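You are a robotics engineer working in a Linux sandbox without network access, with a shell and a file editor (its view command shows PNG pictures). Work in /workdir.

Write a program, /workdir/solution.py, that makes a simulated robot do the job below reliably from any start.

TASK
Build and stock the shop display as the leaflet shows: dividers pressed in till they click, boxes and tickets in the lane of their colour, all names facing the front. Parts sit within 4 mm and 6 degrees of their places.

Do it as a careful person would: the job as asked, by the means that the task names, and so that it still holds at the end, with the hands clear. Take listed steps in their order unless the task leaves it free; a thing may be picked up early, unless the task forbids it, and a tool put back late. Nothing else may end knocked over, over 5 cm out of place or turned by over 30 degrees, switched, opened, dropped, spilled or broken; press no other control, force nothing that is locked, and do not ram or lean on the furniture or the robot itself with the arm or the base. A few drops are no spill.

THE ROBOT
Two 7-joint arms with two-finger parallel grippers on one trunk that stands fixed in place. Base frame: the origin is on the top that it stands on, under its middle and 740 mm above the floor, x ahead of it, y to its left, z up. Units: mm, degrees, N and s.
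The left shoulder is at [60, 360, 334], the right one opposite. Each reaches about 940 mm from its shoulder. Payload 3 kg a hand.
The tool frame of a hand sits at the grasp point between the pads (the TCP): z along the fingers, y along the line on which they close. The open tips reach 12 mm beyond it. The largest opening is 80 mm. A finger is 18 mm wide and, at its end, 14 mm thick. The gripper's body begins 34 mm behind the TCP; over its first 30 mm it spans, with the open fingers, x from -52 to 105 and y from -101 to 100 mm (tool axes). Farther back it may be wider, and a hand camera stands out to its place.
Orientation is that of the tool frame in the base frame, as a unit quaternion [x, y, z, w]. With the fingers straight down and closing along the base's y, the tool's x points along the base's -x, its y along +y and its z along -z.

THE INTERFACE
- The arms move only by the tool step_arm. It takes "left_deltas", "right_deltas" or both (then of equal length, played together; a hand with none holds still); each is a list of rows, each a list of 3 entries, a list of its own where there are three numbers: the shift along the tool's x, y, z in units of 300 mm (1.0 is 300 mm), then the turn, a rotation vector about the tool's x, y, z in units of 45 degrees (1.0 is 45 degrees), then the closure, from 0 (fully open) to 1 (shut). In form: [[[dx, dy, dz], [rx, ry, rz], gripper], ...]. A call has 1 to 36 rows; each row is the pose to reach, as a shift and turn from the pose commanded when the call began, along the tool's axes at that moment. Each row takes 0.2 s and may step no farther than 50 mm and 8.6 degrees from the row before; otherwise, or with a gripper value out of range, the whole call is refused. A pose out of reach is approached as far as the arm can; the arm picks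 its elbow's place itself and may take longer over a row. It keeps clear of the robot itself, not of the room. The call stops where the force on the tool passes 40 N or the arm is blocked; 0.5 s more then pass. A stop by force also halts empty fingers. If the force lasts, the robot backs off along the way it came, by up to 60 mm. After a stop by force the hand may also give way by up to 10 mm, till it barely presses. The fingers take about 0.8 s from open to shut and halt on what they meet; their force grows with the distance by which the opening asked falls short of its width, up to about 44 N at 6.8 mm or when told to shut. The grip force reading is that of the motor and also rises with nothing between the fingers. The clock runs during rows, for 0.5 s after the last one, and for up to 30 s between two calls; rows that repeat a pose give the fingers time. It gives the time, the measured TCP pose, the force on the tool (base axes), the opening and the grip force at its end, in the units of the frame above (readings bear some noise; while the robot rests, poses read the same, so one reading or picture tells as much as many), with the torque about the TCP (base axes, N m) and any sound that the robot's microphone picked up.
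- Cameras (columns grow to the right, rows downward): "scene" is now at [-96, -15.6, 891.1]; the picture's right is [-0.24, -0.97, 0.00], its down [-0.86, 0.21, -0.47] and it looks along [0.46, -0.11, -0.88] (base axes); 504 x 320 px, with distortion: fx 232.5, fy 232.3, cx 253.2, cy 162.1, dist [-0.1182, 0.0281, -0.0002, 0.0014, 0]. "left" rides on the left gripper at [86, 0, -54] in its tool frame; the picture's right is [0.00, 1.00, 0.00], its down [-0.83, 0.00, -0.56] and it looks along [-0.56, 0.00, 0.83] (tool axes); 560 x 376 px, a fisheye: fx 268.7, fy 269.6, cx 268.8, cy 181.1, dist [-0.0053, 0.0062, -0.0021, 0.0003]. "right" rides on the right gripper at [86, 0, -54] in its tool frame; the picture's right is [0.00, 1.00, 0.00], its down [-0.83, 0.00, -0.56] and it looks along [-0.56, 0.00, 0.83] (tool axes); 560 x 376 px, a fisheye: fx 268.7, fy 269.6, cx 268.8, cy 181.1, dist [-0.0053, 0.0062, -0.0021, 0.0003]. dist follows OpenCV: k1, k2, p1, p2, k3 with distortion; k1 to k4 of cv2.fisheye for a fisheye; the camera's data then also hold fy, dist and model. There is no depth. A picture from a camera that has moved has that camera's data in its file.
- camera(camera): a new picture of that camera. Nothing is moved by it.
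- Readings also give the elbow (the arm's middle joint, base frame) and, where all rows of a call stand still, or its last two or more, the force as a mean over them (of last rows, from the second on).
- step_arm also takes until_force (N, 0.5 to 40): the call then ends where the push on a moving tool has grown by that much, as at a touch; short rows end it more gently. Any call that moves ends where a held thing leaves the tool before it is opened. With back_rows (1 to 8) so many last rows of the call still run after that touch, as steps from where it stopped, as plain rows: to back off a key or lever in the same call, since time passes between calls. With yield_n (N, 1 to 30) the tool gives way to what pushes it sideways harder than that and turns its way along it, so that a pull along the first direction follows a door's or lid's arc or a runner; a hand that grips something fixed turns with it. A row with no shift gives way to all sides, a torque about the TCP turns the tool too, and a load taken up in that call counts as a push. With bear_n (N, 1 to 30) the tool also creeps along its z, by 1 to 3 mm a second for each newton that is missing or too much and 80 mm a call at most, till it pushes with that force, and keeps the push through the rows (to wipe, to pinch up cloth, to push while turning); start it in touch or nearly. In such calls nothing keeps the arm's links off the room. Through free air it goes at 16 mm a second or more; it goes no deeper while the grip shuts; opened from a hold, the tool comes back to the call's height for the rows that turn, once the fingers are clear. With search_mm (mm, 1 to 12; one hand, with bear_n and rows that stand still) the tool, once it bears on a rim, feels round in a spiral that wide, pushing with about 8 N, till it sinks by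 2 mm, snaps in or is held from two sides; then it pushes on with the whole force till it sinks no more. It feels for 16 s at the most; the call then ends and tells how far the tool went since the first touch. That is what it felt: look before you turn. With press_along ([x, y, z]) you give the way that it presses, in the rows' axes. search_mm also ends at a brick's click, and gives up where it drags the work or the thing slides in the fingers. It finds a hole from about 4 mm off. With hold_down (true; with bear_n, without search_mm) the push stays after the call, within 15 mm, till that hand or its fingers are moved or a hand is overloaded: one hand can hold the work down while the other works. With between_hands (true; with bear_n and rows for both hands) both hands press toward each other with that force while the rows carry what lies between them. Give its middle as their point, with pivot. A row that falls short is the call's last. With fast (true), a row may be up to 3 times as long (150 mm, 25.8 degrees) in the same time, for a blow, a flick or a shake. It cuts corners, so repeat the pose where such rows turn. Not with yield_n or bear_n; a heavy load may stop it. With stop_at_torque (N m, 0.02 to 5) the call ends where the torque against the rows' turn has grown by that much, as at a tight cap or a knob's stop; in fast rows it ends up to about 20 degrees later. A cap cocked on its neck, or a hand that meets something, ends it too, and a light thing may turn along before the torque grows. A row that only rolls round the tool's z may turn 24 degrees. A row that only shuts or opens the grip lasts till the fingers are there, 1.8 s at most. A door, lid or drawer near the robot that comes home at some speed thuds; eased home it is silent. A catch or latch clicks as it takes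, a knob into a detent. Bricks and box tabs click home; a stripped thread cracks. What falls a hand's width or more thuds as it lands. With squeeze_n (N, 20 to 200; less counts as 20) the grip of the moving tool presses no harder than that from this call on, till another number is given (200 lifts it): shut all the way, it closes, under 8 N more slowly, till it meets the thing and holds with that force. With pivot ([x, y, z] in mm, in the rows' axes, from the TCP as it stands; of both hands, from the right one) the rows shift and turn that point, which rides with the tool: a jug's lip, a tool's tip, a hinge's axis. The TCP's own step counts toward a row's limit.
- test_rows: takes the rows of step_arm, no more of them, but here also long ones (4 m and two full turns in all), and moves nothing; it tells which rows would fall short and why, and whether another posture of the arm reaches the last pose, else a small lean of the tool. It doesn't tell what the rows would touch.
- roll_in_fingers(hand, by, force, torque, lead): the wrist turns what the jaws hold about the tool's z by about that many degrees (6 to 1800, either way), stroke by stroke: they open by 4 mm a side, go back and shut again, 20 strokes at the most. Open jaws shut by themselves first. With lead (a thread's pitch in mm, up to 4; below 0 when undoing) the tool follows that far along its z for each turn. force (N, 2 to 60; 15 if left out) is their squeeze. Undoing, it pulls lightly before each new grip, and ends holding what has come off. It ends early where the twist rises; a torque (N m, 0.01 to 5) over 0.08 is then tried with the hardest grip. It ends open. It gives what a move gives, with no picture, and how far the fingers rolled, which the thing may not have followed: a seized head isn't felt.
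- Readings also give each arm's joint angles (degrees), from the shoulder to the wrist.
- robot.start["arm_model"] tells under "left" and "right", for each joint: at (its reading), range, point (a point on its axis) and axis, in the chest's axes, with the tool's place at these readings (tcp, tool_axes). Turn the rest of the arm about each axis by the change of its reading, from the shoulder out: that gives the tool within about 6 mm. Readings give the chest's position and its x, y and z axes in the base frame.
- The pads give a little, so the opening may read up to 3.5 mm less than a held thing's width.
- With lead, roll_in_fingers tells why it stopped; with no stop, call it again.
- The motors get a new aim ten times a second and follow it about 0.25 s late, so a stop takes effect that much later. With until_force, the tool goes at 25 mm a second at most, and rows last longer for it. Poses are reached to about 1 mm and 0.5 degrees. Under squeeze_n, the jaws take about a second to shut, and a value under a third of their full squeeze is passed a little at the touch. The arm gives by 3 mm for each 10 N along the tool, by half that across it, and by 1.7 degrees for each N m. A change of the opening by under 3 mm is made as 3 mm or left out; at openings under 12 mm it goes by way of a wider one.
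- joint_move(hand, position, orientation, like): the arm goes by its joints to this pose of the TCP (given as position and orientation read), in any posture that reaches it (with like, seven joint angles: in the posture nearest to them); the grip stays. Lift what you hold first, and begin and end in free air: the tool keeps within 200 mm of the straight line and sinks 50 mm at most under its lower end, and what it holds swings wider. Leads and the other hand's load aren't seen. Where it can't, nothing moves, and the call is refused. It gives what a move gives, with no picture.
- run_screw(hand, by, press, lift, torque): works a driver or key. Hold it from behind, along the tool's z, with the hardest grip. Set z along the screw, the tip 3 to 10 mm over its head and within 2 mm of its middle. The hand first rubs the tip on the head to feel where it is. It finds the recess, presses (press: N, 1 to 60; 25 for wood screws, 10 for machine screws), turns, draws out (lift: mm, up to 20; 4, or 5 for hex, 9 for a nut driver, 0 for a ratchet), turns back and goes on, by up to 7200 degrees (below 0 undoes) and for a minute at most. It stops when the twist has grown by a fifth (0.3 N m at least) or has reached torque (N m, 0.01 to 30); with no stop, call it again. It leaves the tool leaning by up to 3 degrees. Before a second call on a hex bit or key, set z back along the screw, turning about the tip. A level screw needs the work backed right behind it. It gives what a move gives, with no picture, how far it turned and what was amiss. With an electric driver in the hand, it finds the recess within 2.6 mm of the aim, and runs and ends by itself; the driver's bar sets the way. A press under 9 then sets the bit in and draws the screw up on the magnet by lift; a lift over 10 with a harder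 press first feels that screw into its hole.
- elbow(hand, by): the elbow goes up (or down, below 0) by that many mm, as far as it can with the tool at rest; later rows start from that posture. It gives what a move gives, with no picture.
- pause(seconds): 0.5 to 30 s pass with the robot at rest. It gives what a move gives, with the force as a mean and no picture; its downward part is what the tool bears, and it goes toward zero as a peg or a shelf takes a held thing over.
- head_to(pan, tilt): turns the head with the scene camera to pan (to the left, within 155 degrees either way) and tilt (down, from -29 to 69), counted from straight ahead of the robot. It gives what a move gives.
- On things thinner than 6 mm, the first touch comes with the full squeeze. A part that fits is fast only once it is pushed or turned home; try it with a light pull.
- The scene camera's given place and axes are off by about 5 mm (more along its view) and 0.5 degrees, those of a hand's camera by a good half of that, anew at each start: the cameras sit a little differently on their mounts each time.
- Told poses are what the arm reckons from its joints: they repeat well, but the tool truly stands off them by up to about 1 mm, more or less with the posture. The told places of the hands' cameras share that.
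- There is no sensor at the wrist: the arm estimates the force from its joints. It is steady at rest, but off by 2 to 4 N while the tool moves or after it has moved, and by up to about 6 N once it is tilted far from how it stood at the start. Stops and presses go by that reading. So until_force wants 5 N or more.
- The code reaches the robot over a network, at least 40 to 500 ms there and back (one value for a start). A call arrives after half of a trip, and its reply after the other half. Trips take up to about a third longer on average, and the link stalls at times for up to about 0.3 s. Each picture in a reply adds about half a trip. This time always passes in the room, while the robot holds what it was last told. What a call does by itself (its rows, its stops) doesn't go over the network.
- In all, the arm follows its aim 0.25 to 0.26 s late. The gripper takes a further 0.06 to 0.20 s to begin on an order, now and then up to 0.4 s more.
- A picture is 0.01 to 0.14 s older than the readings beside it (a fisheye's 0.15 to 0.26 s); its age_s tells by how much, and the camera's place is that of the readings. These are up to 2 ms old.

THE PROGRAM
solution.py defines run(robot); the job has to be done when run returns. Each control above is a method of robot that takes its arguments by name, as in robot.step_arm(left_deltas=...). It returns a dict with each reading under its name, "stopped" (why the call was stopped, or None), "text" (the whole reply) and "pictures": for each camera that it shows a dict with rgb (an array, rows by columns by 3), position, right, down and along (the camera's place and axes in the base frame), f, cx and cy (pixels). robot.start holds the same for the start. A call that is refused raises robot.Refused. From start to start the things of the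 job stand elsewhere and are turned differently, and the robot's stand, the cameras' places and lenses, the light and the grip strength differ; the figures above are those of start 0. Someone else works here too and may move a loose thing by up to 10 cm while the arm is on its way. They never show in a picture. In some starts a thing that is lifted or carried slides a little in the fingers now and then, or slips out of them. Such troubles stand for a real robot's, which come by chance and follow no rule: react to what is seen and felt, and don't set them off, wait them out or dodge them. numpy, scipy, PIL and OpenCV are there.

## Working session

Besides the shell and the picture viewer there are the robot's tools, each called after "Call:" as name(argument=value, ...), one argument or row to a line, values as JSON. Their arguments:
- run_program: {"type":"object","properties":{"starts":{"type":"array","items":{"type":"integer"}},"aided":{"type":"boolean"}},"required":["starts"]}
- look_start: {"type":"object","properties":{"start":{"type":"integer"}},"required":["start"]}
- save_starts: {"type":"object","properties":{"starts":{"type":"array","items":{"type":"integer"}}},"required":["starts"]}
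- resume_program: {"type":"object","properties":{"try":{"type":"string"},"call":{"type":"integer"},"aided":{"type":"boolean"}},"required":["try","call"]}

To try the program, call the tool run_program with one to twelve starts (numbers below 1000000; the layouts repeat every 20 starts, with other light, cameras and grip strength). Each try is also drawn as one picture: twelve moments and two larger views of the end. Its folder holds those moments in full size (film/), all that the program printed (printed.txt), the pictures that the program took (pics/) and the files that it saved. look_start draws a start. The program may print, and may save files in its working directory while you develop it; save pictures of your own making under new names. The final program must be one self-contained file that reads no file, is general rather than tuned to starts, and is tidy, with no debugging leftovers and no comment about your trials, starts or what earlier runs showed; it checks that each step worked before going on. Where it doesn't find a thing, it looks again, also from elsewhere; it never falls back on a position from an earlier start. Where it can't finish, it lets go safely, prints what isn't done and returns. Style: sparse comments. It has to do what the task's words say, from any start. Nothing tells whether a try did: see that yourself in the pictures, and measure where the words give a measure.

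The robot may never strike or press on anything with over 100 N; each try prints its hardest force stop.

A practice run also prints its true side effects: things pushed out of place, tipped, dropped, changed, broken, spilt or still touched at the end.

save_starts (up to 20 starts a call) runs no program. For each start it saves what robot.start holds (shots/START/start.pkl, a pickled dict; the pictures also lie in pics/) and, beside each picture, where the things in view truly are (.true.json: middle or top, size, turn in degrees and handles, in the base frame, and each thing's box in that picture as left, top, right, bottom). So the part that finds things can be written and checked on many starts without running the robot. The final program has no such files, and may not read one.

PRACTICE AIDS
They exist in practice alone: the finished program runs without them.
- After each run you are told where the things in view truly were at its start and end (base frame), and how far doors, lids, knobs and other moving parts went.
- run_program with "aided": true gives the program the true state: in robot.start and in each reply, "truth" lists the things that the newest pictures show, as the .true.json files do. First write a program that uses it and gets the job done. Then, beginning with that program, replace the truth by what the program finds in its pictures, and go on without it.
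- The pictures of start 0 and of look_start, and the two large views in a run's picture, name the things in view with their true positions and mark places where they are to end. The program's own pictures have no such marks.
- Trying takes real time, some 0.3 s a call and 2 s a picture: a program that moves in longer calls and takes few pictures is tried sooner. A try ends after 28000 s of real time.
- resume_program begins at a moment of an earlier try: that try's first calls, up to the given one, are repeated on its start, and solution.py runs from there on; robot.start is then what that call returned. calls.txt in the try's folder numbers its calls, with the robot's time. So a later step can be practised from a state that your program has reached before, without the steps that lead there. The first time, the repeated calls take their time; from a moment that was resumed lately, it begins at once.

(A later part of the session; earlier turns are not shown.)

```bash
cd /workdir && sed -n 1,330p src/e_job.py
```

```text
# ---------------------------------------------------------------- the job

# The leaflet's stages. Each step is a kind of part, its colour, and its place on the base.
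STAGES = [[('divider', 'divider', (0, y, 9)) for y in SLOTS],
          [('rail', 'rail', (-42, 0, 9))],
          [('box', c, (-23, y, 21)) for c, y in reversed(LANES.items())],
          [('box', c, (20.3, y, 44.5)) for c, y in reversed(LANES.items())],
          [('panel', 'panel', (42, 0, 9))],
          [('ticket', c, (-45.7, LANES[c], 13)) for c in ('orange', 'teal', 'purple')]]
# Where to look for the kit, from the base: target, heading, pitch and distance of the camera.
SURVEY = {'left': [((20, 240), -130, 55, 290), ((20, 260), -200, 60, 280), ((10, 300), 0, 80, 260),
                   ((10, 190), 20, 70, 260)],
          'right': [((-40, -200), 0, 85, 290), ((0, -320), 0, 75, 300), ((60, -270), 120, 65, 330),
                    ((70, -200), 0, 90, 290)]}
SEARCH = [(-50, 230), (60, 250), (-40, 40), (80, 0), (0, -220), (-180, 120), (0, 380)]
# Parts are aimed toward a chamfer or wall to slide on; a divider lands front first, so its catch takes the push.
BIAS = {'rail': pose(0.7 * X), 'panel': pose(-0.7 * X), 'ticket': pose(1.6 * X, rot(-5.5 * Y)), 'box': np.eye(4),
        'divider': pose(R=rot(-0.9 * Y))}
SIDEWAYS = [(0, 0), (0, 0.9), (0, -0.9), (0, 1.8), (0, -1.8), (1, 0.4), (1, -0.4), (-1, 0.4), (-1, -0.4),
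            (0, 2.7), (0, -2.7), (1, 1.3), (1, -1.3), (-1, 1.3), (-1, -1.3)]
NUDGES = {'rail': SIDEWAYS, 'panel': SIDEWAYS[:1] + SIDEWAYS, 'divider': SIDEWAYS[:9],
          'box': [(0, 0), (0, 0), (0, 2), (0, -2)],
          'ticket': [(0, 0), (0.8, 0), (-0.8, 0), (0, 1.5), (0, -1.5), (1.6, 0), (-1.6, 0)]}
STAND_NUDGES = {'ticket': [(x, 0) for x in (0, 1.2, -1.2, 2.4, -2.4)], 'divider': [(0, 0), (0, 1.5), (0, -1.5)],
                'panel': [(0, 0), (0, 0), (1.5, 0), (-1.5, 0)], 'box': [(0, 0)], 'rail': [(0, 0)]}
SQUEEZE = {'box': 20, 'ticket': 20}
# A part that stops less than this above its seat is in: on a stand, and in the display.
SHORT = {'divider': (9, 4.5), 'rail': (25, 9), 'panel': (9, 8), 'box': (25, 21), 'ticket': (7, 2.5)}
LONG, DEEP = ('rail', 'panel'), ('divider', 'box', 'panel')


class Job:
    def __init__(self, robot):
        self.robot = robot
        self.left, self.right = self.arms = [Arm(robot, 'left'), Arm(robot, 'right')]
        self.bench = Bench(self.arms)
        self.planner = Planner(self.bench, self.arms)
        self.active, self.done = None, []

    # Getting about

    def follow(self, arm, goal):
        for path in self.bench.paths(arm, arm.aim, goal, max(arm.opening, arm.asked), arm.load, arm.hold):
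            if arm.manages(path[1:-3] + [goal]):
                return arm.play(arm.through(path))
        raise Blocked(f'no free way for the {arm.name} hand')

    def swing(self, arm, goal):
        if np.linalg.norm(arm.aim - goal) > 1:
            if arm.aim[2, 3] < 275:
                try:
                    self.follow(arm, arm.above(arm.aim))
                except Blocked:
                    self.follow(arm, arm.outward(at_height(arm.aim, 300)))
            arm.swing(goal)

    def engage(self, arm, goal=None):
        """One arm works at a time. It turns toward a far goal by its joints: straight moves let the elbow sag."""
        if self.active not in (None, arm):
            self.swing(self.active, self.active.home)
        self.active = arm
        if goal is not None and not arm.load:
            turn = arm.bearing(arm.above(goal)) - arm.bearing(arm.above(arm.aim))
            if arm.sag > 25 or abs(turn) > 30 or arm.bearing(arm.aim) > 120:
                self.swing(arm, arm.above(goal))

    def travel(self, arm, goal):
        self.engage(arm, goal)
        self.follow(arm, goal)

    def look(self, arm):
        view = arm.look()
        if arm.wood is not None:
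            self.bench.note_bare(view)
        return view

    def tour(self, arm, wishes):
        """Takes those of the wished views that the arm can get to."""
        views = []
        for wish in wishes:
            goal = self.bench.vantage(arm, *wish)
            if goal is not None:
                with suppress(Blocked):
                    self.travel(arm, goal)
                    views.append(self.look(arm))
        return views

    # Finding things

    def find_base(self):
        for arm in self.arms:
            arm.move(at_height(arm.aim, 320))
            arm.swing(arm.aloft(20 * arm.side))
        for pan, tilt in ((None, None), (0, 62), (25, 55), (-25, 55)):
            if pan is not None:
                self.robot.head_to(pan=pan, tilt=tilt)
            T = spot_base(View(self.robot.camera(camera='scene')['pictures']['scene']))
            if T is not None:
                return self.bench.lay_out(T)
        raise Trouble('the base is not in sight')

    def calibrate(self, arm):
        """Finds the base and the error of the camera's mount together, from three sides."""
        bench = self.bench
        for turn in (0, 20, -20):
            target = bench.base.pose[:3, 3] + 25 * Z
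            views = self.tour(arm, [(target, turn - arm.side * yaw, down, 200)
                                    for yaw, down in ((0, 85), (90, 55), (180, 65))])
            arm.mount_error = np.eye(4)
            base = fit(bench.base, views[:1], [], [9, 9, 0.01, 0.01, 0.01, 4], 3)
            for searches in (2, 0):
                base = fit(base, views, [], [3, 3, 0.5, 0.1, 0.1, 0.7], searches, arm)
            note('calibrate', arm.name, base.pose[:3, 3], base.quality, arm.mount_error[:3, 3])
            if len(views) == 3 and base.quality > 0.6:
                arm.base = base.pose
                bench.lay_out(base.pose)
                ring = carry(base.pose, grid(np.arange(-90, 91, 10), [-125, -115, 115, 125], [0]))
                arm.wood = np.median(np.concatenate(
                    [sample(v.hue, v.project(ring[v.shows(ring, [base])])) for v in views]), 0)[:2]
                for view in views:
                    bench.note_bare(view)
                return views
        raise Trouble('the base cannot be made out')

    def take_stock(self, views, lo, hi, kinds=GRIPS):
        """Checks the known parts against the views, and looks between lo and hi for those that are missing."""
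        bench = self.bench
        for thing in [t for t in bench.things if not t.placed]:
            if ((thing.middle > lo) & (thing.middle < hi))[:2].all() and self.is_gone(thing, views):
                note('gone', str(thing))
                bench.things.remove(thing)
        for part in KIT:
            if bench.missing(*part) and part[0] in kinds:
                furniture = bench.fixed + bench.furniture[:1]
                for thing in detect(*part, views, bench.others(), furniture, lo, hi, bench.missing(*part)):
                    thing.handled = part in bench.touched
                    misses = sum(np.linalg.norm(thing.middle - place) < 15 for place in bench.phantoms)
                    if misses < (1 if thing.quality < 0.6 else 3):
                        bench.things.append(thing)
        for thing in bench.things:
            if thing.kind in PRINT and not thing.placed and thing.plain < 0.25:
                thing.plain = read_print(thing, views, bench.others(thing))
            bench.note_holder(thing)
        note('stock', [(str(t), t.middle.round(), round(heading(t.pose)), round(t.quality, 2), round(t.plain, 2)) for t in bench.things if not t.placed and ((t.middle > lo) & (t.middle < hi))[:2].all()])

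    def is_gone(self, thing, views):
        seen = fit(thing, views, self.bench.others(thing), looseness(thing) / 2)
        return seen.seen > 30 and seen.quality < 0.3

    def survey(self, arm, views, kinds):
        centre = self.bench.base.pose
        wishes = [(carry(centre, (*at, 20)), *how) for at, *how in SURVEY[arm.name]]
        views = views + self.tour(arm, wishes)
        corners = carry(centre, grid([-170, 210], [-110 * arm.side, 470 * arm.side], [0]))
        self.take_stock(views, corners.min(0), corners.max(0), kinds)

    def nearer_arm(self, point):
        return self.left if point[1] > self.bench.base.middle[1] + 90 else self.right

    def study(self, thing, arm=None):
        """Close views of a thing's two faces."""
        across = thing.pose[:3, 1 if thing.kind != 'divider' or not thing.upright else 0]
        yaw = np.degrees(np.arctan2(-across[0], across[1]))
        return self.tour(arm or self.nearer_arm(thing.middle),
                         [(thing.middle, yaw + turn, down, 170) for turn, down in ((15, 55), (165, 55), (-60, 70))])

    def find_front(self, thing):
        views, others = self.study(thing), self.bench.others(thing)
        seen = settle(thing, views, others)
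        if thing.kind in PRINT:
            seen.plain = read_print(seen, views, others)
        note('front', str(thing), thing.plain, seen.plain, seen.quality, rotvec(seen.pose @ inv(thing.pose)), truth(seen))
        if seen.plain < min(thing.plain, 0.25):
            seen = fit(thing, views, others, looseness(thing), 2)
        if seen.quality > 0.4:
            thing.pose, thing.shape, thing.plain = seen.pose, seen.shape, max(seen.plain, thing.plain)
        thing.studied = True

    def look_around(self, point, distance=240):
        """Takes stock near a point, from three sides."""
        arm = self.nearer_arm(point)
        target = np.r_[point[:2], 30]
        middle = arm.split(pose(target, DOWN))
        views = self.tour(arm, [(target, middle[1] - middle[2] + turn, down, distance)
                                for turn, down in ((-110, 65), (0, 75), (110, 65))])
        if views:
            self.take_stock(views, target - 170, target + 170)
        return views

    def track_base(self, arm):
        """Finds the base again, in case it has been pushed."""
        bench = self.bench
        views = self.tour(arm, [(bench.base.middle, -arm.side * yaw, 60, 200) for yaw in (0, 90, 180)])
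        base = fit(bench.base.at(arm.base), views, bench.things, [6, 6, 0.01, 0.01, 0.01, 3], 3)
        note('track', base.pose[:3, 3] - arm.base[:3, 3], rotvec(base.pose @ inv(arm.base)), base.quality, base.seen)
        if base.quality > 0.55:
            change = base.pose @ inv(arm.base)
            bench.move_base(change)
            for each in self.arms:
                each.base = change @ each.base

    def get_ready(self):
        self.find_base()
        self.bench.barred = [Thing('unseen', self.bench.base.pose)]
        for arm, kinds in ((self.left, ('box', 'ticket')), (self.right, GRIPS)):
            self.survey(arm, self.calibrate(arm)[:1], kinds)
        self.bench.barred = []
        for part in KIT:
            self.search(*part, 2)

    def search(self, kind, colour, count=None):
        """Looks over the board, place by place, while such a part is missing."""
        side = 1 if kind in ('box', 'ticket') else -1
        for x, y in SEARCH[:count]:
            if self.bench.missing(kind, colour):
                self.look_around(carry(self.bench.base.pose, (x, side * y, 0)), 220)

    def find(self, kind, colour):
        self.search(kind, colour, 3 if self.bench.loose(kind, colour) else None)
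        found = self.bench.loose(kind, colour)
        if not found:
            raise Trouble('it is nowhere to be seen')
        for thing in found:
            if not thing.studied and (thing.plain < 0.25 or thing.handled):
                self.find_front(thing)
        return found

    # Handling

    def workable(self, move):
        """Whether there is a way for the move that the arm can follow."""
        arm, grip = move.arm, move.grip
        start, end = (T @ grip.pose for T in (move.start, move.target))
        high, lifted = arm.outward(raised(start, 55)), shifted(start, 22 * Z)
        self.engage(arm, high)
        if not grip.width:
            return arm.manages([high, start, end])
        if not arm.manages([high, start]):
            return False
        hover = end if move.handed else shifted(end, Z * HOVER[move.thing.kind])
        paths = self.bench.paths(arm, lifted, hover, grip.width, move.thing, grip.pose)
        return any(arm.manages([high, lifted, *path[1:-3], hover, end, arm.outward(raised(end, 55))])
                   for path in islice(paths, 8))

    def next_plan(self, things, goal):
        things = sorted(things, key=lambda t: (not t.upright, np.linalg.norm(t.middle - goal[:3, 3])))
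        for plan in self.planner.plans(things, goal):
            if all(self.workable(move) for move in reversed(plan)):
                return plan[:1 + plan[0].handed]
        raise Trouble('no hand can get at it')

    def approach(self, move):
        """Brings the hand over a thing, and checks that it and its neighbours are where they were."""
        arm, thing, grip, bench = move.arm, move.thing, move.grip, self.bench
        arm.asked = move.opening
        for _ in range(3):
            tool = thing.pose @ grip.pose
            depth = max(thing.heights[1] - tool[2, 3], 0)
            self.travel(arm, arm.outward(raised(tool, depth + 38)))
            views = [self.look(arm)]
            seen = fit(thing, views, bench.others(thing), looseness(thing) / 2)
            note('pick', str(thing), arm.name, grip.pose[:3, 3], rotvec(tool @ inv(pose(R=DOWN))).round(), 'moved', seen.middle - thing.middle, rotvec(seen.pose @ inv(thing.pose)), round(seen.quality, 2), round(seen.seen), truth(seen))
            if seen.quality < 0.45:
                seen = fit(thing, views + self.study(thing, arm), bench.others(thing), looseness(thing), 2)
                if seen.quality < 0.45:
                    bench.things.remove(thing)
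                    raise Trouble(f'the {thing} is not where it was')
                self.travel(arm, arm.outward(raised(seen.pose @ grip.pose, depth + 38)))
            shift = np.linalg.norm(seen.middle - thing.middle)
            thing.pose = seen.pose
            bench.note_holder(thing)
            if shift < 4:
                break
        for other in bench.others(thing, bench.base):
            if not other.placed and other.distance(thing.middle) < 150 and self.is_gone(other, views):
                over = arm.aim
                if self.is_gone(other, self.study(other, arm)):
                    bench.things.remove(other)
                    raise Trouble(f'the {other} is not where it was')
                self.travel(arm, over)
        arm.move(raised(thing.pose @ grip.pose, depth + 18))

    def drag(self, move):
        arm, thing = move.arm, move.thing
        way = (move.target - move.start)[:3, 3]
        arm.grip(0)
        arm.move(at_height(arm.aim, thing.heights[0] + 8), step=2, until_force=6, touching=True)
        note('drag', str(thing), way, arm.tool[:3, 3], arm.force, truth(thing))
        arm.move(shifted(arm.aim, way), step=4, bear_n=6, press_along=list(-arm.aim[2, :3]), until_force=12,
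                 touching=True)
        arm.aim = arm.tool
        arm.move(arm.outward(raised(arm.aim, 60)), step=15, touching=True)
        thing.pose = laid_flat(thing.at(shifted(thing.pose, way)), True).pose
        note('dragged', arm.tool[:3, 3], truth(thing))
        self.look_around(thing.middle, 190)

    def grasp(self, move):
        arm, thing, grip = move.arm, move.thing, move.grip
        tool = backed(thing.pose @ grip.pose, -grip.sink)
        for _ in range(2):
            arm.move(tool, until_force=9, touching=True)
            if np.linalg.norm((arm.tool - tool)[:3, 3]) < 2.5:
                break
        else:
            raise Trouble(f'the fingers met something beside the {thing}')
        arm.grip(0, squeeze_n=SQUEEZE.get(thing.kind, 200))
        note('grasp', str(thing), arm.name, grip.width, arm.opening, arm.force, truth(thing))
        if not max(grip.width - 4.5, 1.5) < arm.opening < grip.width + 3:
            if arm.opening < 1.5:
                self.bench.things.remove(thing)
                self.bench.phantoms.append(thing.middle)
            arm.grip(move.opening)
            raise Trouble(f'the fingers missed the {thing}')
        # The pads square the part up and centre it.
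        off = inv(thing.pose @ grip.pose) @ arm.tool
        arm.hold = grip.pose @ pose(off[:3, 3] * (1, 0, 1), rot(Y * rotvec(off)[1]))
        arm.load, arm.width, arm.origin, arm.heard = thing, arm.opening, None, ''
        thing.shape, thing.handled, thing.studied = SHAPES[thing.kind], True, False
        self.bench.touched.add((thing.kind, thing.colour))

    def bring(self, arm, T):
        """Lifts the load and carries it to T."""
        arm.move(shifted(arm.aim, Z * 22), step=10)
        self.travel(arm, T @ arm.hold)
        if not arm.holds():
            raise Trouble(f'the {arm.load} slipped out')
        arm.load.pose = arm.tool @ inv(arm.hold)
```

```bash
cd /workdir && sed -n 331,600p src/e_job.py; cat src/zz_dev.py
```

```text
    def hand_over(self, giving, taking):
        giver, taker, thing, bench = giving.arm, taking.arm, giving.thing, self.bench
        self.bring(giver, giving.target)
        bench.barred = [Thing('hand', giver.tool, shape=hand(round(giver.opening)))]
        self.active, taker.asked = taker, taking.opening
        try:
            self.travel(taker, backed(thing.pose @ taking.grip.pose, 55))
            views, others = [self.look(taker)], bench.others(thing) + bench.barred
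            seen = fit(thing, views, others, twists_about(thing.shape.middle, np.eye(3), [1.5] * 6))
            note('pass', str(thing), taker.name, taking.grip.pose[:3, 3], seen.middle - thing.middle, rotvec(seen.pose @ inv(thing.pose)), round(seen.quality, 2), round(seen.seen), truth(seen), truth(thing))
            if seen.quality > 0.5:
                thing.pose = seen.pose
                if thing.kind == 'ticket' and thing.plain < 0.25:
                    thing.plain = read_print(seen, views, others)
                    turn = inv(thing.pose) @ seen.pose
                    if not np.allclose(turn, np.eye(4)):
                        giver.hold, giver.origin = inv(turn) @ giver.hold, giver.origin @ turn
                        raise Trouble(f'the {thing} is the other way round')
            taker.move(backed(thing.pose @ taking.grip.pose, 35))
            self.grasp(taking)
        finally:
            spare, self.active = (giver, taker) if taker.load else (taker, giver)
            bench.barred, spare.load = [], None
            spare.grip(min(spare.opening + 14, 80))
            away = backed(spare.aim, 70)
            spare.move(away, spare.outward(at_height(away, max(away[2, 3], 280))), step=20, touching=True)
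            spare.swing(spare.home)

    def check_hold(self, arm, view, short):
        """Measures how a long load sits in the fingers, and whether one that stopped short had only slid down."""
        if not arm.holds():
            raise Trouble(f'the {arm.load} slipped out')
        load, others = arm.load, self.bench.others(arm.load)
        load.pose = arm.tool @ inv(arm.hold)
        note('held', str(load), truth(load))
        freedom = twists_about(arm.hold[:3, 3], arm.hold[:3, :3], [1.5, 0.3, 1.2, 0.3, 2, 0.3])
        seen = fit(load, [view], others, freedom)
        slid = fit(load.at(shifted(load.pose, -Z * short)), [view], others, freedom)
        note('hold', str(load), *[((t.middle - load.middle).round(1).tolist(), rotvec(t.pose @ inv(load.pose)).round().tolist(), round(t.quality, 2), round(t.evidence)) for t in (seen, slid)])
        if 0 < short < 26 and load.kind in DEEP and slid.quality > max(seen.quality + 0.15, 0.6):
            load.pose = slid.pose
        elif load.kind in LONG and seen.quality > 0.5:
            load.pose = seen.pose
        arm.hold = inv(load.pose) @ arm.tool

    def sight(self, arm, view, target):
        """The target, corrected by where this view shows the base."""
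        bench = self.bench
        base = fit(bench.base.at(arm.base), [view], bench.things, [0.7, 0.7, 0.5, 0.1, 0.1, 0.2], 0)
        note('base', base.pose[:3, 3] - arm.base[:3, 3], rotvec(base.pose), round(base.quality, 2), round(base.seen))
        if base.seen > 120 and base.quality < 0.3:
            raise Misfit('the base has moved')
        return base.pose @ inv(bench.base.pose) @ target

    def put(self, arm, target, final):
        kind = arm.load.kind
        self.bring(arm, shifted(target, Z * HOVER[kind]))
        short, snapping = 0, final and kind == 'divider'
        for nudge in NUDGES[kind] if final else STAND_NUDGES[kind]:
            view = self.look(arm)
            self.check_hold(arm, view, short)
            seat = self.sight(arm, view, target) @ BIAS[kind] if final else target
            short = self.lower(arm, seat @ pose((*nudge, 0)), final)
            clicked = snapping and short < 26 and self.press(arm, 22)
            if clicked or short < SHORT[kind][final]:
                break
            arm.move(shifted(arm.aim, Z * (target[2, 3] + HOVER[kind] - (arm.aim @ inv(arm.hold))[2, 3])), step=12)
        else:
            raise Misfit(f'the {arm.load} does not go in')
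        self.let_go(arm, seat)
        if snapping and not clicked:
            self.press_divider(arm, seat)
        if final and kind == 'ticket':
            self.straighten(arm, seat @ inv(BIAS[kind]))

    def lower(self, arm, seat, final):
        """Feels the load down, and tells how far above its seat it stops."""
        kind, tool = arm.load.kind, seat @ arm.hold
        hanging = kind == 'ticket' and final
        if hanging:
            ahead = shifted(tool, -4 * seat[:3, 0])
            arm.move(shifted(ahead, Z * HOVER[kind]))
            arm.move(shifted(ahead, Z * 9), until_force=8)
        arm.move(shifted(tool, Z * (9 if hanging else 18 if kind == 'ticket' else HOVER[kind])), touching=hanging)
        for _ in range(4):
            before = arm.tool[2, 3]
            touched = arm.move(shifted(tool, -Z * (0 if hanging else 5)), step=1.2 if kind == 'ticket' else 35,
                               until_force=6 if kind == 'ticket' else 7, touching=True)
            short = arm.tool[2, 3] - tool[2, 3]
            note('lower', kind, touched, round(short, 1), arm.force, arm.heard)
            if short < min(SHORT[kind][final], 6) or before - arm.tool[2, 3] < 3 or 'snap' in arm.heard:
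                break
        return short

    def press(self, arm, force):
        """Pushes down harder and harder until something clicks."""
        for _ in range(14):
            if 'snap' in arm.heard or 'click' in arm.heard or arm.force[2] > force:
                break
            arm.move(shifted(arm.aim, -Z * (2 if arm.force[2] < 26 else 1)), touching=True)
            note('press', arm.tool[2, 3], arm.force, arm.heard)
        return 'snap' in arm.heard or 'click' in arm.heard

    def press_divider(self, arm, seat):
        """Presses on the middle of the divider's top edge with the shut fingertips."""
        R = arm.aim[:3, :3]
        tip = fingertip(R, seat[:3, :3] @ (0.34, 0, -1))
        arm.grip(0)
        for x in (0, -8, 8):
            tool = pose(carry(seat, (x, 0, 55 + 0.34 * x)) - tip, R)
            arm.move(shifted(tool, 25 * Z))
            arm.move(shifted(tool, -3 * Z), until_force=7)
            clicked = self.press(arm, 34)
            arm.move(arm.outward(shifted(tool, 45 * Z)), step=15)
            if clicked:
                return
        raise Trouble('the divider does not click')

    def straighten(self, arm, seat):
        """Tips a ticket that has dropped into its pocket back against the rail, with the shut fingertips."""
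        R, back = seat[:3, :3] @ arm.hold[:3, :3], seat[:3, 0]
        tool = pose(carry(seat, (-0.8, 0, 26)) - fingertip(R, back), R)
        ahead = shifted(tool, -9 * back)
        arm.move(shifted(ahead, 25 * Z))
        arm.grip(0)
        arm.move(ahead, step=10)
        arm.move(tool, ahead, shifted(ahead, 40 * Z), step=4, touching=True)

    def let_go(self, arm, rest=None):
        if arm.force[2] > 4:
            arm.move(shifted(arm.aim, Z * min(arm.force[2] / 3.3 - 0.5, 8)), touching=True)
        arm.load.pose = arm.tool @ inv(arm.hold) if rest is None else rest
        arm.grip(max(arm.width + 10, 14))
        arm.load = None
        arm.move(raised(arm.aim, 25), arm.outward(raised(arm.aim, 55)), step=15, touching=True)

    def slide(self, arm, target):
        """Slides the panel along its holder, upright; where a notch catches, it tries a little to one side."""
        start = arm.load.pose
        way = (target - start)[:3, 3] * (1, 1, 0)
        end, foot = shifted(arm.aim, way), carry(start, 7 * Z)
        origin = twist(np.r_[1.5 * Z, rotvec(pose(R=self.bench.base.pose[:3, :3]) @ inv(start))], foot) @ arm.aim
        for side, yaw in ((0, 0), (2, 0), (-2, 0), (0, 1), (0, -1), (4, 0), (-4, 0), (1.5, 1.5), (-1.5, -1.5), (0, 0)):
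            line = shifted(origin, side * start[:3, 0]) @ pose(R=rot(origin[2, :3] * yaw))
            done = (arm.tool - line)[:3, 3] @ unit(way)
            arm.move(shifted(line, unit(way) * max(done - 5, 0)), touching=True)
            if not arm.move(shifted(line, way), until_force=9, touching=True):
                arm.move(end, touching=True)
                return self.let_go(arm)
            note('slide caught', side, arm.tool[:3, 3])
        self.let_go(arm)
        raise Trouble('the panel does not slide')

    def confirm(self, thing, goal, views):
        """Checks that a part sits at its goal; before saying no, it looks more closely."""
        for closely in (False, True):
            views = views + self.study(thing) if closely else views
            expected = thing.at(goal)
            seen = fit(expected, views, self.bench.others(thing), looseness(expected) / 2, 1 + closely)
            note('confirm', str(thing), seen.middle - expected.middle, rotvec(seen.pose @ inv(goal)), round(seen.quality, 2), round(seen.seen), truth(seen), truth(thing.at(goal)))
            if seen.quality > 0.35 and seen.sits_at(goal, 3 + 0.5 * closely):
                thing.pose = goal
                return
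        thing.placed = False
        thing.pose = seen.pose
        if seen.quality < 0.35:
            self.bench.things.remove(thing)
        raise Misfit(f'the {thing} does not sit right')

    def advance(self, plan, kind, goal):
        """Carries out a plan; True if that puts a part in its place."""
        arm, thing = plan[-1].arm, plan[-1].thing
        self.approach(plan[0])
        if not plan[0].grip.width:
            self.drag(plan[0])
            return False
        self.grasp(plan[0])
        plan[0].arm.origin = thing.pose
        if thing.kind != kind:
            self.slide(arm, plan[0].target)
            return False
        if len(plan) > 1:
            self.hand_over(*plan)
        self.put(arm, plan[-1].target, plan[-1].final)
        if plan[-1].final:
            self.confirm(thing, goal, [self.look(arm)])
            thing.placed = True
        return plan[-1].final

    def complete(self, stage):
        """Does the steps of a stage. One that gives trouble waits till the others have made room."""
        failures, tries, doubts = Counter(), Counter(), {step: Counter() for step in stage}
        while steps := [step for step in stage if step not in self.done]:
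            step = min(steps, key=lambda s: failures[s] + 2 * all(not t.upright for t in self.bench.loose(*s[:2])))
            kind, colour, place = step
            goal, plan, self.planner.doubts = self.bench.base.pose @ pose(place), [], doubts[step]
            tries[step] += 1
            if failures[step] >= 7 or tries[step] > 14:
                raise Trouble(f'too many attempts with the {Thing(kind, None, colour)} failed')
            note('STEP', step, tries[step])
            try:
                things = self.find(kind, colour)
                home = next((t for t in things if t.sits_at(goal, 3.5) and kind != 'divider'), None)
                if home:
                    home.placed = True
                else:
                    plan = self.next_plan(things, goal)
                if home or self.advance(plan, kind, goal):
                    self.done.append(step)
            except Trouble as trouble:
                note('TROUBLE', trouble)
                print(f'Trouble with the {Thing(kind, None, colour)}: {trouble}.')
                failures[step] += 1 if plan else 2
                for move in plan:
                    doubts[step][move.arm, move.grip] += 1 if isinstance(trouble, Blocked) else 0.5
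                with suppress(Trouble):
                    self.empty_hand()
                if isinstance(trouble, Misfit):
                    with suppress(Trouble):
                        self.track_base(self.active)
                suspects = [move.thing for move in plan] + self.bench.loose(kind, colour) + [self.bench.base]
                with suppress(Trouble):
                    self.look_around(suspects[0].middle)

    def empty_hand(self):
        """Sets down what is still held, back in its place or on a bare spot, and lifts the hand."""
        arm, thing = self.active, self.active.load
        arm.play([arm.aim], touching=True)
        if thing and arm.holds() and arm.origin is not None:
            with suppress(Trouble):
                self.put(arm, arm.origin, False)
        if arm.load and arm.holds():
            self.set_down(arm)
        if arm.load:
            thing.pose, arm.load = arm.tool @ inv(arm.hold), None
            self.bench.things.remove(thing)
        arm.move(arm.outward(raised(arm.aim, 50)), step=15, touching=True)

    def set_down(self, arm):
        thing, bench = arm.load, self.bench
        lean = laid_flat(thing.at(arm.tool @ inv(arm.hold) if arm.origin is None else arm.origin))
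        stance = np.eye(4) if arm.origin is None else at_height(pose(R=lean.pose[:3, :3]), lean.pose[2, 3] - BOARD)
        for spot in (spot for margin in (35, 12) for spot in bench.spots(thing, arm.tool[:3, 3], margin)):
            tool = spot @ stance @ arm.hold
            if arm.reaches(tool) and bench.hand_room(thing, tool, round(arm.width) + 10) > 0:
                with suppress(Trouble):
                    self.bring(arm, shifted(spot @ stance, 40 * Z))
                break
        if arm.holds():
            arm.move(at_height(arm.aim, 12), until_force=7, touching=True)
            self.let_go(arm)


def run(robot):
    job = Job(robot)
    try:
        job.get_ready()
        for stage in STAGES:
            job.complete(stage)
        print('The display is built and stocked.')
    except Trouble as trouble:
        left = [str(Thing(step[0], None, step[1])) for stage in STAGES for step in stage if step not in job.done]
        print(f'Stopped: {trouble}. Not done: {", ".join(left)}.')
    if job.active:
        with suppress(Trouble):
            job.swing(job.active, job.active.home)

# ---- dev hook
import pickle as _pickle, traceback as _tb
np.set_printoptions(precision=2, suppress=True, linewidth=200, legacy='1.25')
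_run = run
_spy = None
def note(*a):
    with open('notes.txt', 'a') as f: print(f'[{len(_spy.log) - 1}]', *a, file=f)
def truth(t):
    tr = [x for x in _spy.log[-1][2].get('truth', []) if x['name'].endswith(t.kind)]
    if not tr: return ''
    x = min(tr, key=lambda x: np.linalg.norm(t.middle - x['centre']))
    return f"<err {(t.middle - x['centre']).round(1)} yaw {(heading(t.pose) - x['yaw'] - 90 + 180) % 360 - 180:.0f} tilt {x['tilt']}>"
class _Spy:
    def __init__(s, r): s._r = r; s.start = r.start; s.Refused = r.Refused; s.log = [('start', {}, r.start)]
    def __getattr__(s, n):
        def f(**k):
            try: out = getattr(s._r, n)(**k)
            except s.Refused as e:
                s.log.append((n, k, {'refused': str(e), 'pictures': {}})); note('REFUSED', n, str(e)[:200]); raise
            keep = {a: b for a, b in out.items() if a != 'pictures'}
            keep['pictures'] = {c: {a: (b if a != 'rgb' else cv2.imencode('.png', b)[1]) for a, b in p.items()} for c, p in out['pictures'].items()}
            s.log.append((n, k, keep))
            if out.get('stopped') and 'as much as was asked' not in out['stopped']: note('STOP', out['stopped'])
            if n == 'test_rows' and 'short' in out['text']: note('TEST', out['text'][:130])
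            if 'right_elbow' in out:
                s.last = out
                if out['right_elbow'][1] < -450: note('WIDE', out['right_elbow'], out['right_joint angles'])
            return out
        return f
def run(robot):
    global _spy
    _spy = _Spy(robot)
    try: _run(_spy)
    except SystemExit: pass
    finally: _pickle.dump(_spy.log, open('log.pkl', 'wb'))
_snaps = []
_RESUME = None
_ARM = ('mount_error', 'wood', 'base', 'aim', 'asked')
def _dump(job):
    b = job.bench; f = lambda t: dict({k: v for k, v in vars(t).items() if k != 'shape'}, framed=t.shape is FRAMED_RAIL)
    return _pickle.dumps(dict(base=f(b.base), things=[f(t) for t in b.things], holders=[f(t) for t in b.holders], fixed=[f(t) for t in b.fixed], furniture=[f(t) for t in b.furniture], bare=b.bare.astype(np.float16), touched=b.touched,
        arms=[{k: getattr(a, k) for k in _ARM} for a in job.arms], active=job.arms.index(job.active), done=job.done))
def _restore(job, s):
    s = _pickle.loads(s); b = job.bench
    def g(d):
        t = Thing(d['kind'], d['pose'], d['colour'], FRAMED_RAIL if d.get('framed') else None); vars(t).update(d); return t
    b.base = g(s['base']); b.bare = s['bare'].astype(float); b.touched = s.get('touched', set())
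    for k in ('things', 'holders'): setattr(b, k, [g(d) for d in s[k]])
    b.furniture = [Thing('furniture', b.base.pose), Thing('board', b.base.pose)]
    for a, d in zip(job.arms, s['arms']): d.pop('home', 0); vars(a).update(d)
    job.active = job.arms[s['active']]; job.done = s.get('done', [])
_install, _ready, _next, _play, _bring = Job.complete, Job.get_ready, Job.next_plan, Arm.play, Job.bring
_DROPS = globals().get('_DROPS', {})
_drop = dict(left=None, n=0, rng=None, picks=None)
def _inst(job, stage):
    k = STAGES.index(stage)
    if _RESUME and k > _RESUME[2]: raise SystemExit
    try: _install(job, stage)
    except Trouble as t: note('GAVE UP', k, t); raise
def _snap(job, tag):
    _snaps.append((tag, len(_spy.log) - 1 + (_RESUME[3] if _RESUME else 0), _dump(job))); _pickle.dump(_snaps, open('snaps.pkl', 'wb'))
_find, _around = Job.find, Job.look_around
def _fnd(job, *a):
    _snap(job, len(_spy.log) - 1); return _find(job, *a)
def _arnd(job, point, *a):
    _snap(job, ('around', len(_spy.log) - 1, point)); return _around(job, point, *a)
def _nxt(job, things, goal):
    t0 = __import__('time').time(); plan = _next(job, things, goal)
    note('plan', [(str(m.thing), m.arm.name, m.grip.pose[:3, 3].round().tolist(), m.grip.width, m.target[:3, 3].round().tolist()) for m in plan], round(__import__('time').time() - t0))
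    return plan
def _rdy(job):
    if _RESUME:
        _restore(job, __import__('zlib').decompress(__import__('base64').b64decode(_RESUME[1])))
        if _RESUME[4] is not None: job.look_around(np.array(_RESUME[4]))
    else: _ready(job)
def _brng(job, arm, T):
    if _drop['rng'] is None:
        _drop['rng'] = rng = np.random.default_rng(int(100 * sum(_spy.start['left_position']) + _spy.start['time']))
        _drop['picks'] = {k: int(rng.integers(n)) for k, n in _DROPS.items()}
    k = arm.load.kind
    if k in _drop['picks']:
        if _drop['picks'][k] == 0: _drop['left'] = _drop['rng'].uniform(50, 260)
        _drop['picks'][k] -= 1
    try: _bring(job, arm, T)
    finally: _drop['left'] = None
def _ply(arm, path, **o):
    if _drop['left'] is not None and arm.load:
        p = arm.aim[:3, 3]
        for i, T in enumerate(path):
            _drop['left'] -= np.linalg.norm(T[:3, 3] - p); p = T[:3, 3]
            if _drop['left'] < 0:
                _drop['left'] = None; _play(arm, path[:i + 1], touching=True); a = arm.asked
                arm.asked = arm.width + 12; _play(arm, [arm.aim] * 4, touching=True); arm.asked = a; _play(arm, [arm.aim] * 2, touching=True)
                note('DROPPED', str(arm.load), arm.tool[:3, 3]); raise Trouble('the held thing left the tool')
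    return _play(arm, path, **o)
Job.complete, Job.get_ready, Job.find, Job.look_around, Job.next_plan, Job.bring, Arm.play = _inst, _rdy, _fnd, _arnd, _nxt, _brng, _ply
```

```bash
cd /workdir && cat dev/lib.py dev/see.py dev/resume.sh dev/n.sh dev/ed.py dev/lying.py; ls runs | tail -30
```

```text
import glob, pickle, sys, time
import numpy as np, cv2
for _f in sorted(glob.glob('/workdir/src/[a-y]_*.py')):
    exec(compile(open(_f).read(), _f, 'exec'), globals())
np.set_printoptions(precision=2, suppress=True, linewidth=160)
def loadlog(d):
    L = pickle.load(open(d + '/log.pkl', 'rb'))
    for n, k, r in L[1:]:
        for p in r['pictures'].values(): p['rgb'] = cv2.imdecode(p['rgb'], 1)
    return L
class FakeRobot:
    Refused = RuntimeError
    def __init__(s, L): s.start = L[0][2]
def views_of(L, arms=None):
    arms = arms or {n: Arm(FakeRobot(L), n) for n in ('left', 'right')}
    out = {'left': [], 'right': [], 'scene': []}
    for i, (n, k, r) in enumerate(L[1:], 1):
        if 'left_position' in r:
            for a in arms.values(): a.read(r)
        if n == 'camera':
            c = k['camera']; v = View(r['pictures'][c], arms.get(c)); v.call = i; out[c].append(v)
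    return arms, out
KIND = {'rail': 'rail', 'panel': 'panel', 'box': 'box', 'ticket': 'ticket', 'divider': 'divider'}
def truths(r):
    out = []
    for t in r['truth']:
        k = t['name'].split()[-1]
        if k not in KIND: continue
        S = dict(rail=RAIL, panel=PANEL, box=BOX, ticket=TICKET, divider=DIVIDER)[k]
        R = rot(Z * (t['yaw'] + 90))
        out.append((k, t['name'].split()[0] if k in ('box', 'ticket') else k, S, pose(np.array(t['centre']) - R @ S.middle, R), t))
    return out
def true_base(r):
    t = [t for t in r['truth'] if t['name'] == 'teal price ticket'][0]['centre']
    return pose((t[0] + 100, t[1] - 260, 9.))
def save(name, ims, cols=1):
    h = max(i.shape[0] for i in ims); w = max(i.shape[1] for i in ims)
    W = np.zeros((h * ((len(ims) + cols - 1) // cols), w * cols, 3), np.uint8)
    for k, i in enumerate(ims):
        if i.ndim == 2: i = np.dstack([i] * 3)
        W[h * (k // cols):h * (k // cols) + i.shape[0], w * (k % cols):w * (k % cols) + i.shape[1]] = i
    cv2.imwrite(name, W[..., ::-1])
def overlay(v, items, sc=3, gamma=1., pad=15, crop=True):
    im = cv2.resize((255 * (v.rgb / 255.) ** gamma).astype(np.uint8), None, fx=sc, fy=sc, interpolation=cv2.INTER_CUBIC)
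    Q = []
    for S, T in items:
        eye = carry(inv(T), v.camera()[:3, 3]); k = ~S.hides(eye, S.at)
        q = np.round((v.project(carry(T, S.at[k])) + .5) * sc - .5).astype(int)
        q = q[(q[:, 0] >= 0) & (q[:, 1] >= 0) & (q[:, 0] < im.shape[1]) & (q[:, 1] < im.shape[0])]
        im[q[:, 1], q[:, 0]] = (255, 255, 0); Q.append(q)
    Q = np.concatenate(Q)
    if crop and len(Q):
        lo = np.maximum(Q.min(0) - pad * sc, 0); hi = Q.max(0) + pad * sc; im = im[lo[1]:hi[1], lo[0]:hi[0]]
    return np.ascontiguousarray(im[::-1, ::-1] if v.arm else im)
SURVEYS = sorted(glob.glob('/workdir/runs/008_*') + glob.glob('/workdir/runs/009_*'))
def note(*a): print(*a)
def truth(t): return ''
def restore(run, k):
    src = open('/workdir/src/zz_dev.py').read(); a = src.index('def _restore'); g = dict(globals(), _pickle=pickle)
    exec(src[a:src.index('_install, _ready')], g)
    L = [pickle.load(open(f'/workdir/runs/{run}/log.pkl', 'rb'))[0]]
    if 'arm_model' not in L[0][2]: L = [(0, 0, pickle.load(open('/workdir/shots/0/start.pkl', 'rb')))]
    job = Job(FakeRobot(L)); g['_restore'](job, [x for x in pickle.load(open(f'/workdir/runs/{run}/snaps.pkl', 'rb')) if x[0] == k][0][2])
    return job
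from types import SimpleNamespace
def cases(who, runs=None):
    for f in sorted(glob.glob('/workdir/dev/data/*.pkl')):
        run = f.split('/')[-1][:-4]
        if runs and not any(r in run for r in runs): continue
        L = pickle.load(open(f'/workdir/runs/{run}/log.pkl', 'rb'))
        for c in pickle.load(open(f, 'rb')):
            if c['who'] != who: continue
            mk = lambda t: Thing(t[0], t[1], t[2], FRAMED_RAIL if t[3] else None)
            def view(call, st):
                p = dict(L[call][2]['pictures'][st['name']]); p['rgb'] = cv2.imdecode(p['rgb'], 1); return View(p, SimpleNamespace(**st))
            th = mk(c['thing']); tr = [x for x in L[c['views'][-1][0]][2].get('truth', []) if x['name'].endswith(th.kind)]
            tr = min(tr, key=lambda x: np.linalg.norm(th.middle - x['centre'])) if tr else None
            yield SimpleNamespace(run=run, call=c['call'], thing=th, others=[mk(o) for o in c['others']], hold=c['hold'], truth=tr,
                                  get=lambda c=c, view=view: [view(*v) for v in c['views']])
STEPS = [s for st in STAGES for s in st]
def snap(run, call):
    tags = [x[0] for x in pickle.load(open(f'/workdir/runs/{run}/snaps.pkl', 'rb')) if isinstance(x[0], int) and x[0] <= call]
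    return restore(run, tags[-1])
def blockers(b, shape, T, without=()):
    out = []
    for t in b.fixed + b.furniture + b.holders + b.others(*without):
        d = min(t.distance(carry(T, shape.at)).min(), shape.distance(carry(inv(T) @ t.pose, t.shape.at)).min())
        if d < 3: out.append(f'{t}:{d:.0f}')
    z = carry(T, shape.at)[:, 2].min()
    return out + [f'table:{z:.0f}'] * bool(z < 2)
def why(job, t, only=lambda g: True):
    for n, g in enumerate(GRIPS[t.kind]):
        tool = t.pose @ g.pose
        if abs(tool[2, 1]) < .75 and tool[2, 2] < -.25 and only(g):
            print(n, g.pose[:3, 3].round(), 'w', g.width, 'lean', round(angle(tool[:3, 2], -Z)), ''.join(a.name[0] for a in job.arms if a.reaches(tool)), blockers(job.bench, hand(g.width + 10), tool, [t]))
def view_at(job, L, c):
    name = L[c][1]['camera']; a = getattr(job, name); a.read(next(L[i][2] for i in range(c, -1, -1) if 'left_position' in L[i][2]))
    p = dict(L[c][2]['pictures'][name]); p['rgb'] = cv2.imdecode(p['rgb'], 1); return View(p, a)
def rawlog(run): return pickle.load(open(f'/workdir/runs/{run}/log.pkl', 'rb'))
_restore0 = restore
def restore(run, k):
    job = _restore0(run, k)
    for t in job.bench.things: t.plain = max(t.plain, 0.0)
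    return job
import sys; sys.path.insert(0,'/workdir/dev')
from plansim import *
def see(run,call,kind,colour=None,n=3,sc=2,pad=30):
    job=snap(run,call); b=job.bench; L=loadlog(f'/workdir/runs/{run}')
    arms,V=views_of(L[:call+1])
    for a,j in zip(arms.values(),job.arms): a.mount_error=j.mount_error; a.wood=j.wood
    views=sorted(V['left']+V['right'],key=lambda v:v.call)[-n:]
    ts=b.loose(kind,colour or kind)
    for t in ts: print(run,str(t),t.middle.round(1),'z-axis',t.pose[:3,2],'x-axis',t.pose[:3,0],'h',np.round(t.heights,1),round(t.quality,2),round(t.plain,2))
    print('  truth',[(x['centre'],x['yaw'],x['tilt']) for x in L[views[-1].call][2].get('truth',[]) if kind in x['name'] and (colour or kind) in x['name']])
    return job,ts,views,[overlay(v,[(t.shape,t.pose) for t in ts],sc,pad=pad) for v in views]
#!/bin/bash
# resume.sh RUN LOGCALL [LASTSTAGE] : resumes at the last snapshot at or before that log index
cd /workdir; dev/build.sh $EXTRA >/dev/null
python - "$@" <<'P'
import sys,pickle,zlib,base64
run,k=sys.argv[1],int(sys.argv[2]); last=int(sys.argv[3]) if len(sys.argv)>3 else 99
tag,call,s=[x for x in pickle.load(open(f'runs/{run}/snaps.pkl','rb')) if (x[0] if isinstance(x[0],int) else x[0][1])<=k][-1]
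pt=None if isinstance(tag,int) else [float(v) for v in tag[2]]
open('solution.py','a').write(f'_RESUME = ({k}, {base64.b64encode(zlib.compress(s))!r}, {last}, {call}, {pt})\n'); print('tag',tag,'call',call)
P
#!/bin/bash
# n.sh RUN FROM TO [width] : notes between two calls
awk -v a=$2 -v b=$3 '{n=substr($1,2,length($1)-2)+0; if(n>=a&&n<=b)print}' /workdir/runs/$1/notes.txt | grep -v "^\S* \(base\|press\|held\|TEST\)" | sed 's/array(//g; s/\.,/,/g; s/\.\])/]/g; s/  */ /g' | cut -c1-${4:-200}
def sub(f,a,b):
    f={'A':'src/a_geometry.py','B':'src/b_vision.py','C':'src/c_arm.py','D':'src/d_plan.py','J':'src/e_job.py','Z':'src/zz_dev.py'}.get(f,f); f='/workdir/'+f
    s=open(f).read(); assert s.count(a)==1,(f,a,s.count(a)); open(f,'w').write(s.replace(a,b))
import sys; sys.path.insert(0,'/workdir/dev')
from plansim import *
def case(seed,kind):
    rng=np.random.default_rng(seed)
    st=int(rng.choice([0,1,6,7,8,15,16,19])); job=world(st); b=job.bench
    n=int(rng.choice([i for i,s in enumerate(STEPS) if s[0]==kind]))
    def near(k,c,g): return min([t for t in b.things if (t.kind,t.colour)==(k,c) and not t.placed],key=lambda t:np.linalg.norm(t.middle-g[:3,3]))
    for k,c,p in STEPS[:n]:
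        g=b.base.pose@pose(p); t=near(k,c,g); t.pose=g; t.placed=True
    k,c,p=STEPS[n]; goal=b.base.pose@pose(p); t=near(k,c,goal)
    m=t.middle
    for _ in range(300):
        S={'box':[Y*90,-Y*90,Y*90,-Y*90,X*90,-X*90,X*180],'ticket':[Y*90,-Y*90],'divider':[X*90,-X*90],'rail':[Y*90,Y*-109.3],'panel':[Y*90,-Y*90]}[k]; s=S[rng.integers(len(S))]
        R=rot(Z*(rng.uniform(0,360) if k not in('rail','panel') else rng.normal()*20))@rot(s); T=pose(np.r_[m[:2]+rng.normal(size=2)*40,0],R)@pose(-t.shape.middle)
        T=shifted(T,Z*(BOARD-t.at(T).heights[0]))
        rel=t.at(T).middle-b.base.pose[:3,3]
        if b.room(t.shape,shifted(T,Z*2),[t])>2.5 and abs(rel[0])<135 and abs(rel[1])<395: break
    t.pose=T
    return st,job,t,goal,s
if __name__=='__main__':
  for seed in range(int(sys.argv[2]),int(sys.argv[3])):
    st,job,t,goal,s=case(seed,sys.argv[1]); P=job.planner; b=job.bench
    t0=time.time(); pre=''
    if t.kind=='divider':
        for o,(k,c,p) in zip([o for o in b.things if o.kind=='divider' and o is not t and not o.placed],STEPS[3::-1]): b.things.remove(o)
    pl=next(P.plans([t],goal),None)
    if pl and pl[0].thing is not t:
        m=pl[0]; pre=f'slide{(m.target-m.start)[1,3]:+.0f}'; m.thing.pose=m.target; pl=next(P.plans([t],goal),None)
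    print(seed,st,s,(t.middle-b.base.pose[:3,3]).round(),round(heading(t.pose)),pre,len(P.beginnings(t,t.pose,True)),'>'.join(m.thing.kind[0]+show(m)+(f'@{m.target[2,3]:.0f}' if m.handed else '') for m in pl) if pl else 'NONE',round(time.time()-t0),flush=True)
032_start48
032_start65
033_start71
033_start76
033_start80
033_start81
033_start82
033_start83
033_start84
033_start87
034_start100
034_start101
034_start102
034_start103
034_start107
034_start116
035_start121
035_start124
035_start126
035_start128
035_start130
035_start135
036_start141
036_start146
036_start149
036_start152
036_start153
036_start157
036_start158
036_start159
```

```bash
cd /workdir && cat dev/plansim.py | head -40; dev/n.sh 036_start149 120 260 230 | head -70
```

```text
import sys,json; sys.path.insert(0,'/workdir/dev')
from lib import *
def show(m):
    a=m.arm; tilt=np.degrees(np.arctan2(m.grip.pose[:3,2]@m.grip.pose[:3,0]*0+m.grip.pose[2,0],-m.grip.pose[2,2]))
    s=f"{a.name[0]}{tilt:+.0f}"
    if m.grip.sink: s+='P'
    if not m.grip.width: s='DRAG'+a.name[0]+str((m.target-m.start)[:2,3].round())
    if m.thing.kind=='box' and m.grip.width>30: s+='Y'
    if m.thing.kind=='rail': s+=f"y{m.grip.pose[1,3]:.0f}"
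    if m.thing.kind=='ticket' and m.grip.drop and m.grip.pose[0,0]>0: s+='far'
    return s
def world(st):
  tr={}
  for c in ('scene','left','right'):
    for t in json.load(open(f'/workdir/shots/{st}/pics/000_{c}.true.json'))['things']: tr[t['name'],tuple(t['centre'])]=t
  r={'truth':list(tr.values())}
  job=restore('019_start6',0); b=job.bench; B=true_base(r); d=B[:3,3]-b.base.pose[:3,3]
  for t in [b.base]+b.holders+b.furniture: t.pose=shifted(t.pose,d)
  h=[x for x in b.holders if x.kind=='ticket holder'][0]; b.holders.append(h.at(shifted(h.pose,Y*78)))
  pan=[t for t in b.things if t.kind=='panel'][0]; pan.pose=shifted(pan.pose,d)
  b.things=[Thing(k,T,c) for k,c,S,T,t in truths(r) if k!='panel']+[pan]
  for t in b.things: t.plain=1
  return job
if __name__=='__main__':
 for st in map(int,sys.argv[1:]):
  job=world(st); b=job.bench
  if len(b.things)<15: print('few',len(b.things))
  line=f'{st}:'; t0=time.time()
  for k,c,p in STEPS:
    goal=b.base.pose@pose(p); line+=' '+k[0]+':'
    for _ in range(5):
        th=sorted([t for t in b.things if (t.kind,t.colour)==(k,c) and not t.placed],key=lambda t:np.linalg.norm(t.middle-goal[:3,3]))
        pl=next(job.planner.plans(th,goal),None) if th else None
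        if not pl:
            line+='NONE'
            if th: th[0].pose=goal; th[0].placed=True
            break
        m=pl[0]
        if m.thing.kind!=k: line+=f'slide{(m.target-m.start)[1,3]:+.0f}>'; m.thing.pose=m.target; continue
        line+='>'.join(map(show,pl))+(f'@{m.target[2,3]:.0f}' if m.handed else ''); m.thing.pose=goal; m.thing.placed=True; break
[121] pick divider right [24. 0. 53.] [-0. 20. -0.] moved [0.24 0.77 0.02] [0.91 0. 0.42] 0.9 135 <err [-1.3 0.6 -0.2] yaw 0 tilt 0>
[124] grasp divider right 4 4.1 [ 1.1 -0.7 1.1] <err [-1.3 0.6 -0.2] yaw 0 tilt 0>
[128] hold divider ([2.0, 0.9, -2.0], [-0.0, -2.0, -0.0], 0.76, 47) ([2.0, 0.9, -2.0], [-0.0, -2.0, -0.0], 0.76, 47)
[130] lower divider True 20.3 [ 0.8 -0.2 -7.9] heard: snap
[133] confirm divider [-0.02 0.04 0.05] [ 0.52 -0. 0.37] 0.92 99 <err [-1.3 0.7 -0.6] yaw 0 tilt 0> <err [-1.3 0.6 -0.6] yaw -0 tilt 0>
[133] STEP ('divider', 'divider', (0, -81.0, 9)) 1
[135] plan [('divider', 'right', [24.0, 0.0, 53.0], 4, [352.0, -70.0, 17.0])] 1
[138] pick divider right [24. 0. 53.] [-1. 20. -0.] moved [-0.37 0.54 0.06] [1.01 0.01 0.58] 0.89 135 <err [-1.1 0.4 0.8] yaw 0 tilt 0>
[141] grasp divider right 4 4.1 [ 1.7 -1.2 1.8] <err [-1.1 0.4 0.8] yaw 0 tilt 0>
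[144] STOP stopped in row 6 (right hand): the held thing left the tool; the commanded pose is now the measured one
[144] TROUBLE stopped in row 6 (right hand): the held thing left the tool
[155] stock [('panel', [ 460, -261, 83], 0, 0.7, 0.37), ('divider', [ 282, -343, 43], 0, 0.79, 0.92), ('rail', [ 389, -260, 26], 0, 0.73, 0.49), ('divider', [ 302, -235, 29], -2, 0.95, 0.6)]
[155] STEP ('divider', 'divider', (0, 81.0, 9)) 2
[163] WIDE [31.1, -451.0, 645.8] [45.8, -27.8, -31.4, 168.9, -22.4, 38.3, -127.8]
[170] front divider 0.5956544044160919 0.6134659355574708 0.8346667195698112 [0.12 0.45 0.14] <err [-1. 1.2 0.1] yaw -1 tilt 56>
[172] plan [('divider', 'right', [24.0, 0.0, 53.0], 4, [352.0, 92.0, 17.0])] 1
[175] pick divider right [24. 0. 53.] [-1. 30. -0.] moved [-0.1 0.99 -0. ] [-0.18 -0.01 -0.01] 0.67 134 <err [-0.9 0.9 0.9] yaw -0 tilt 0>
[178] grasp divider right 4 4.1 [ 1.3 -1. 3. ] <err [-0.9 0.9 0.9] yaw -0 tilt 1>
[182] hold divider ([-0.4, 0.3, -0.2], [-0.0, -0.0, -0.0], 0.88, 60) ([-0.4, 0.3, -0.2], [-0.0, -0.0, -0.0], 0.88, 60)
[184] lower divider True 0.7 [ 2.6 0.7 -1.1] heard: snap
[187] confirm divider [1.97 0.71 0.02] [-0.28 0.01 0.09] 0.69 130 <err [ 1. 1.3 -0.8] yaw -0 tilt 0> <err [-1. 0.6 -0.8] yaw -0 tilt 0>
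[187] STEP ('divider', 'divider', (0, -81.0, 9)) 2
[188] plan [('divider', 'right', [-3.0, -29.0, 53.0], 0, [272.0, -262.0, 10.0])] 1
[191] pick divider right [ -2.78 -28.96 52.51] [-0. 25. 0.] moved [ 0.13 -0.14 1.36] [ 0.04 -0.74 -0.03] 0.83 138 <err [-0.8 1. 1.4] yaw -2 tilt 56>
[194] drag divider [-30. 0. 0.] [ 298.9 -235.1 42.2] [1.5 1.3 1.5] <err [-0.8 1. 3.4] yaw 88 tilt 89>
[196] dragged [ 269.3 -235.2 94.5] <err [-30.8 2. -16. ] yaw 178 tilt 65>
[208] gone divider
[208] stock [('rail', [ 389, -260, 26], 0, 0.73, 0.49), ('divider', [ 302, -237, 27], 1, 0.81, 0.76)]
[208] STEP ('divider', 'divider', (0, -81.0, 9)) 3
[223] front divider 0.7633083154344882 0.7537013760445936 0.6489542180384085 [-3.26 -1.28 -0.28] <err [-2. 1.2 -1.4] yaw -3 tilt 65>
[224] plan [('divider', 'right', [-1.0, -28.0, 44.0], 0, [274.0, -266.0, 14.0])] 2
[227] pick divider right [ -1.45 -28.09 44.14] [ 0. 25. 0.] moved [0.06 0.33 1.12] [ 0.16 -1.26 -0.02] 0.61 130 <err [-1.9 1.5 -0.3] yaw -6 tilt 65>
[230] drag divider [-30. 0. 0.] [ 297.1 -235.8 41.7] [ 0.7 -0.9 9.9] <err [-0.9 1.5 1.7] yaw 84 tilt 91>
[232] dragged [ 267. -236.2 95.6] <err [-30.9 2.5 -15. ] yaw 174 tilt 68>
[244] gone divider
[244] stock [('rail', [ 389, -260, 26], 0, 0.73, 0.49), ('divider', [ 302, -237, 27], 0, 0.81, 0.73)]
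[244] STEP ('divider', 'divider', (0, -81.0, 9)) 4
[259] front divider 0.7264957903784808 0.7471215927278673 0.8539036828813694 [ 1.01 -0.48 0.07] <err [-1.3 0.6 0.3] yaw -1 tilt 68>
[260] plan [('divider', 'right', [-1.0, -29.0, 45.0], 0, [276.0, -267.0, 14.0])] 2
```

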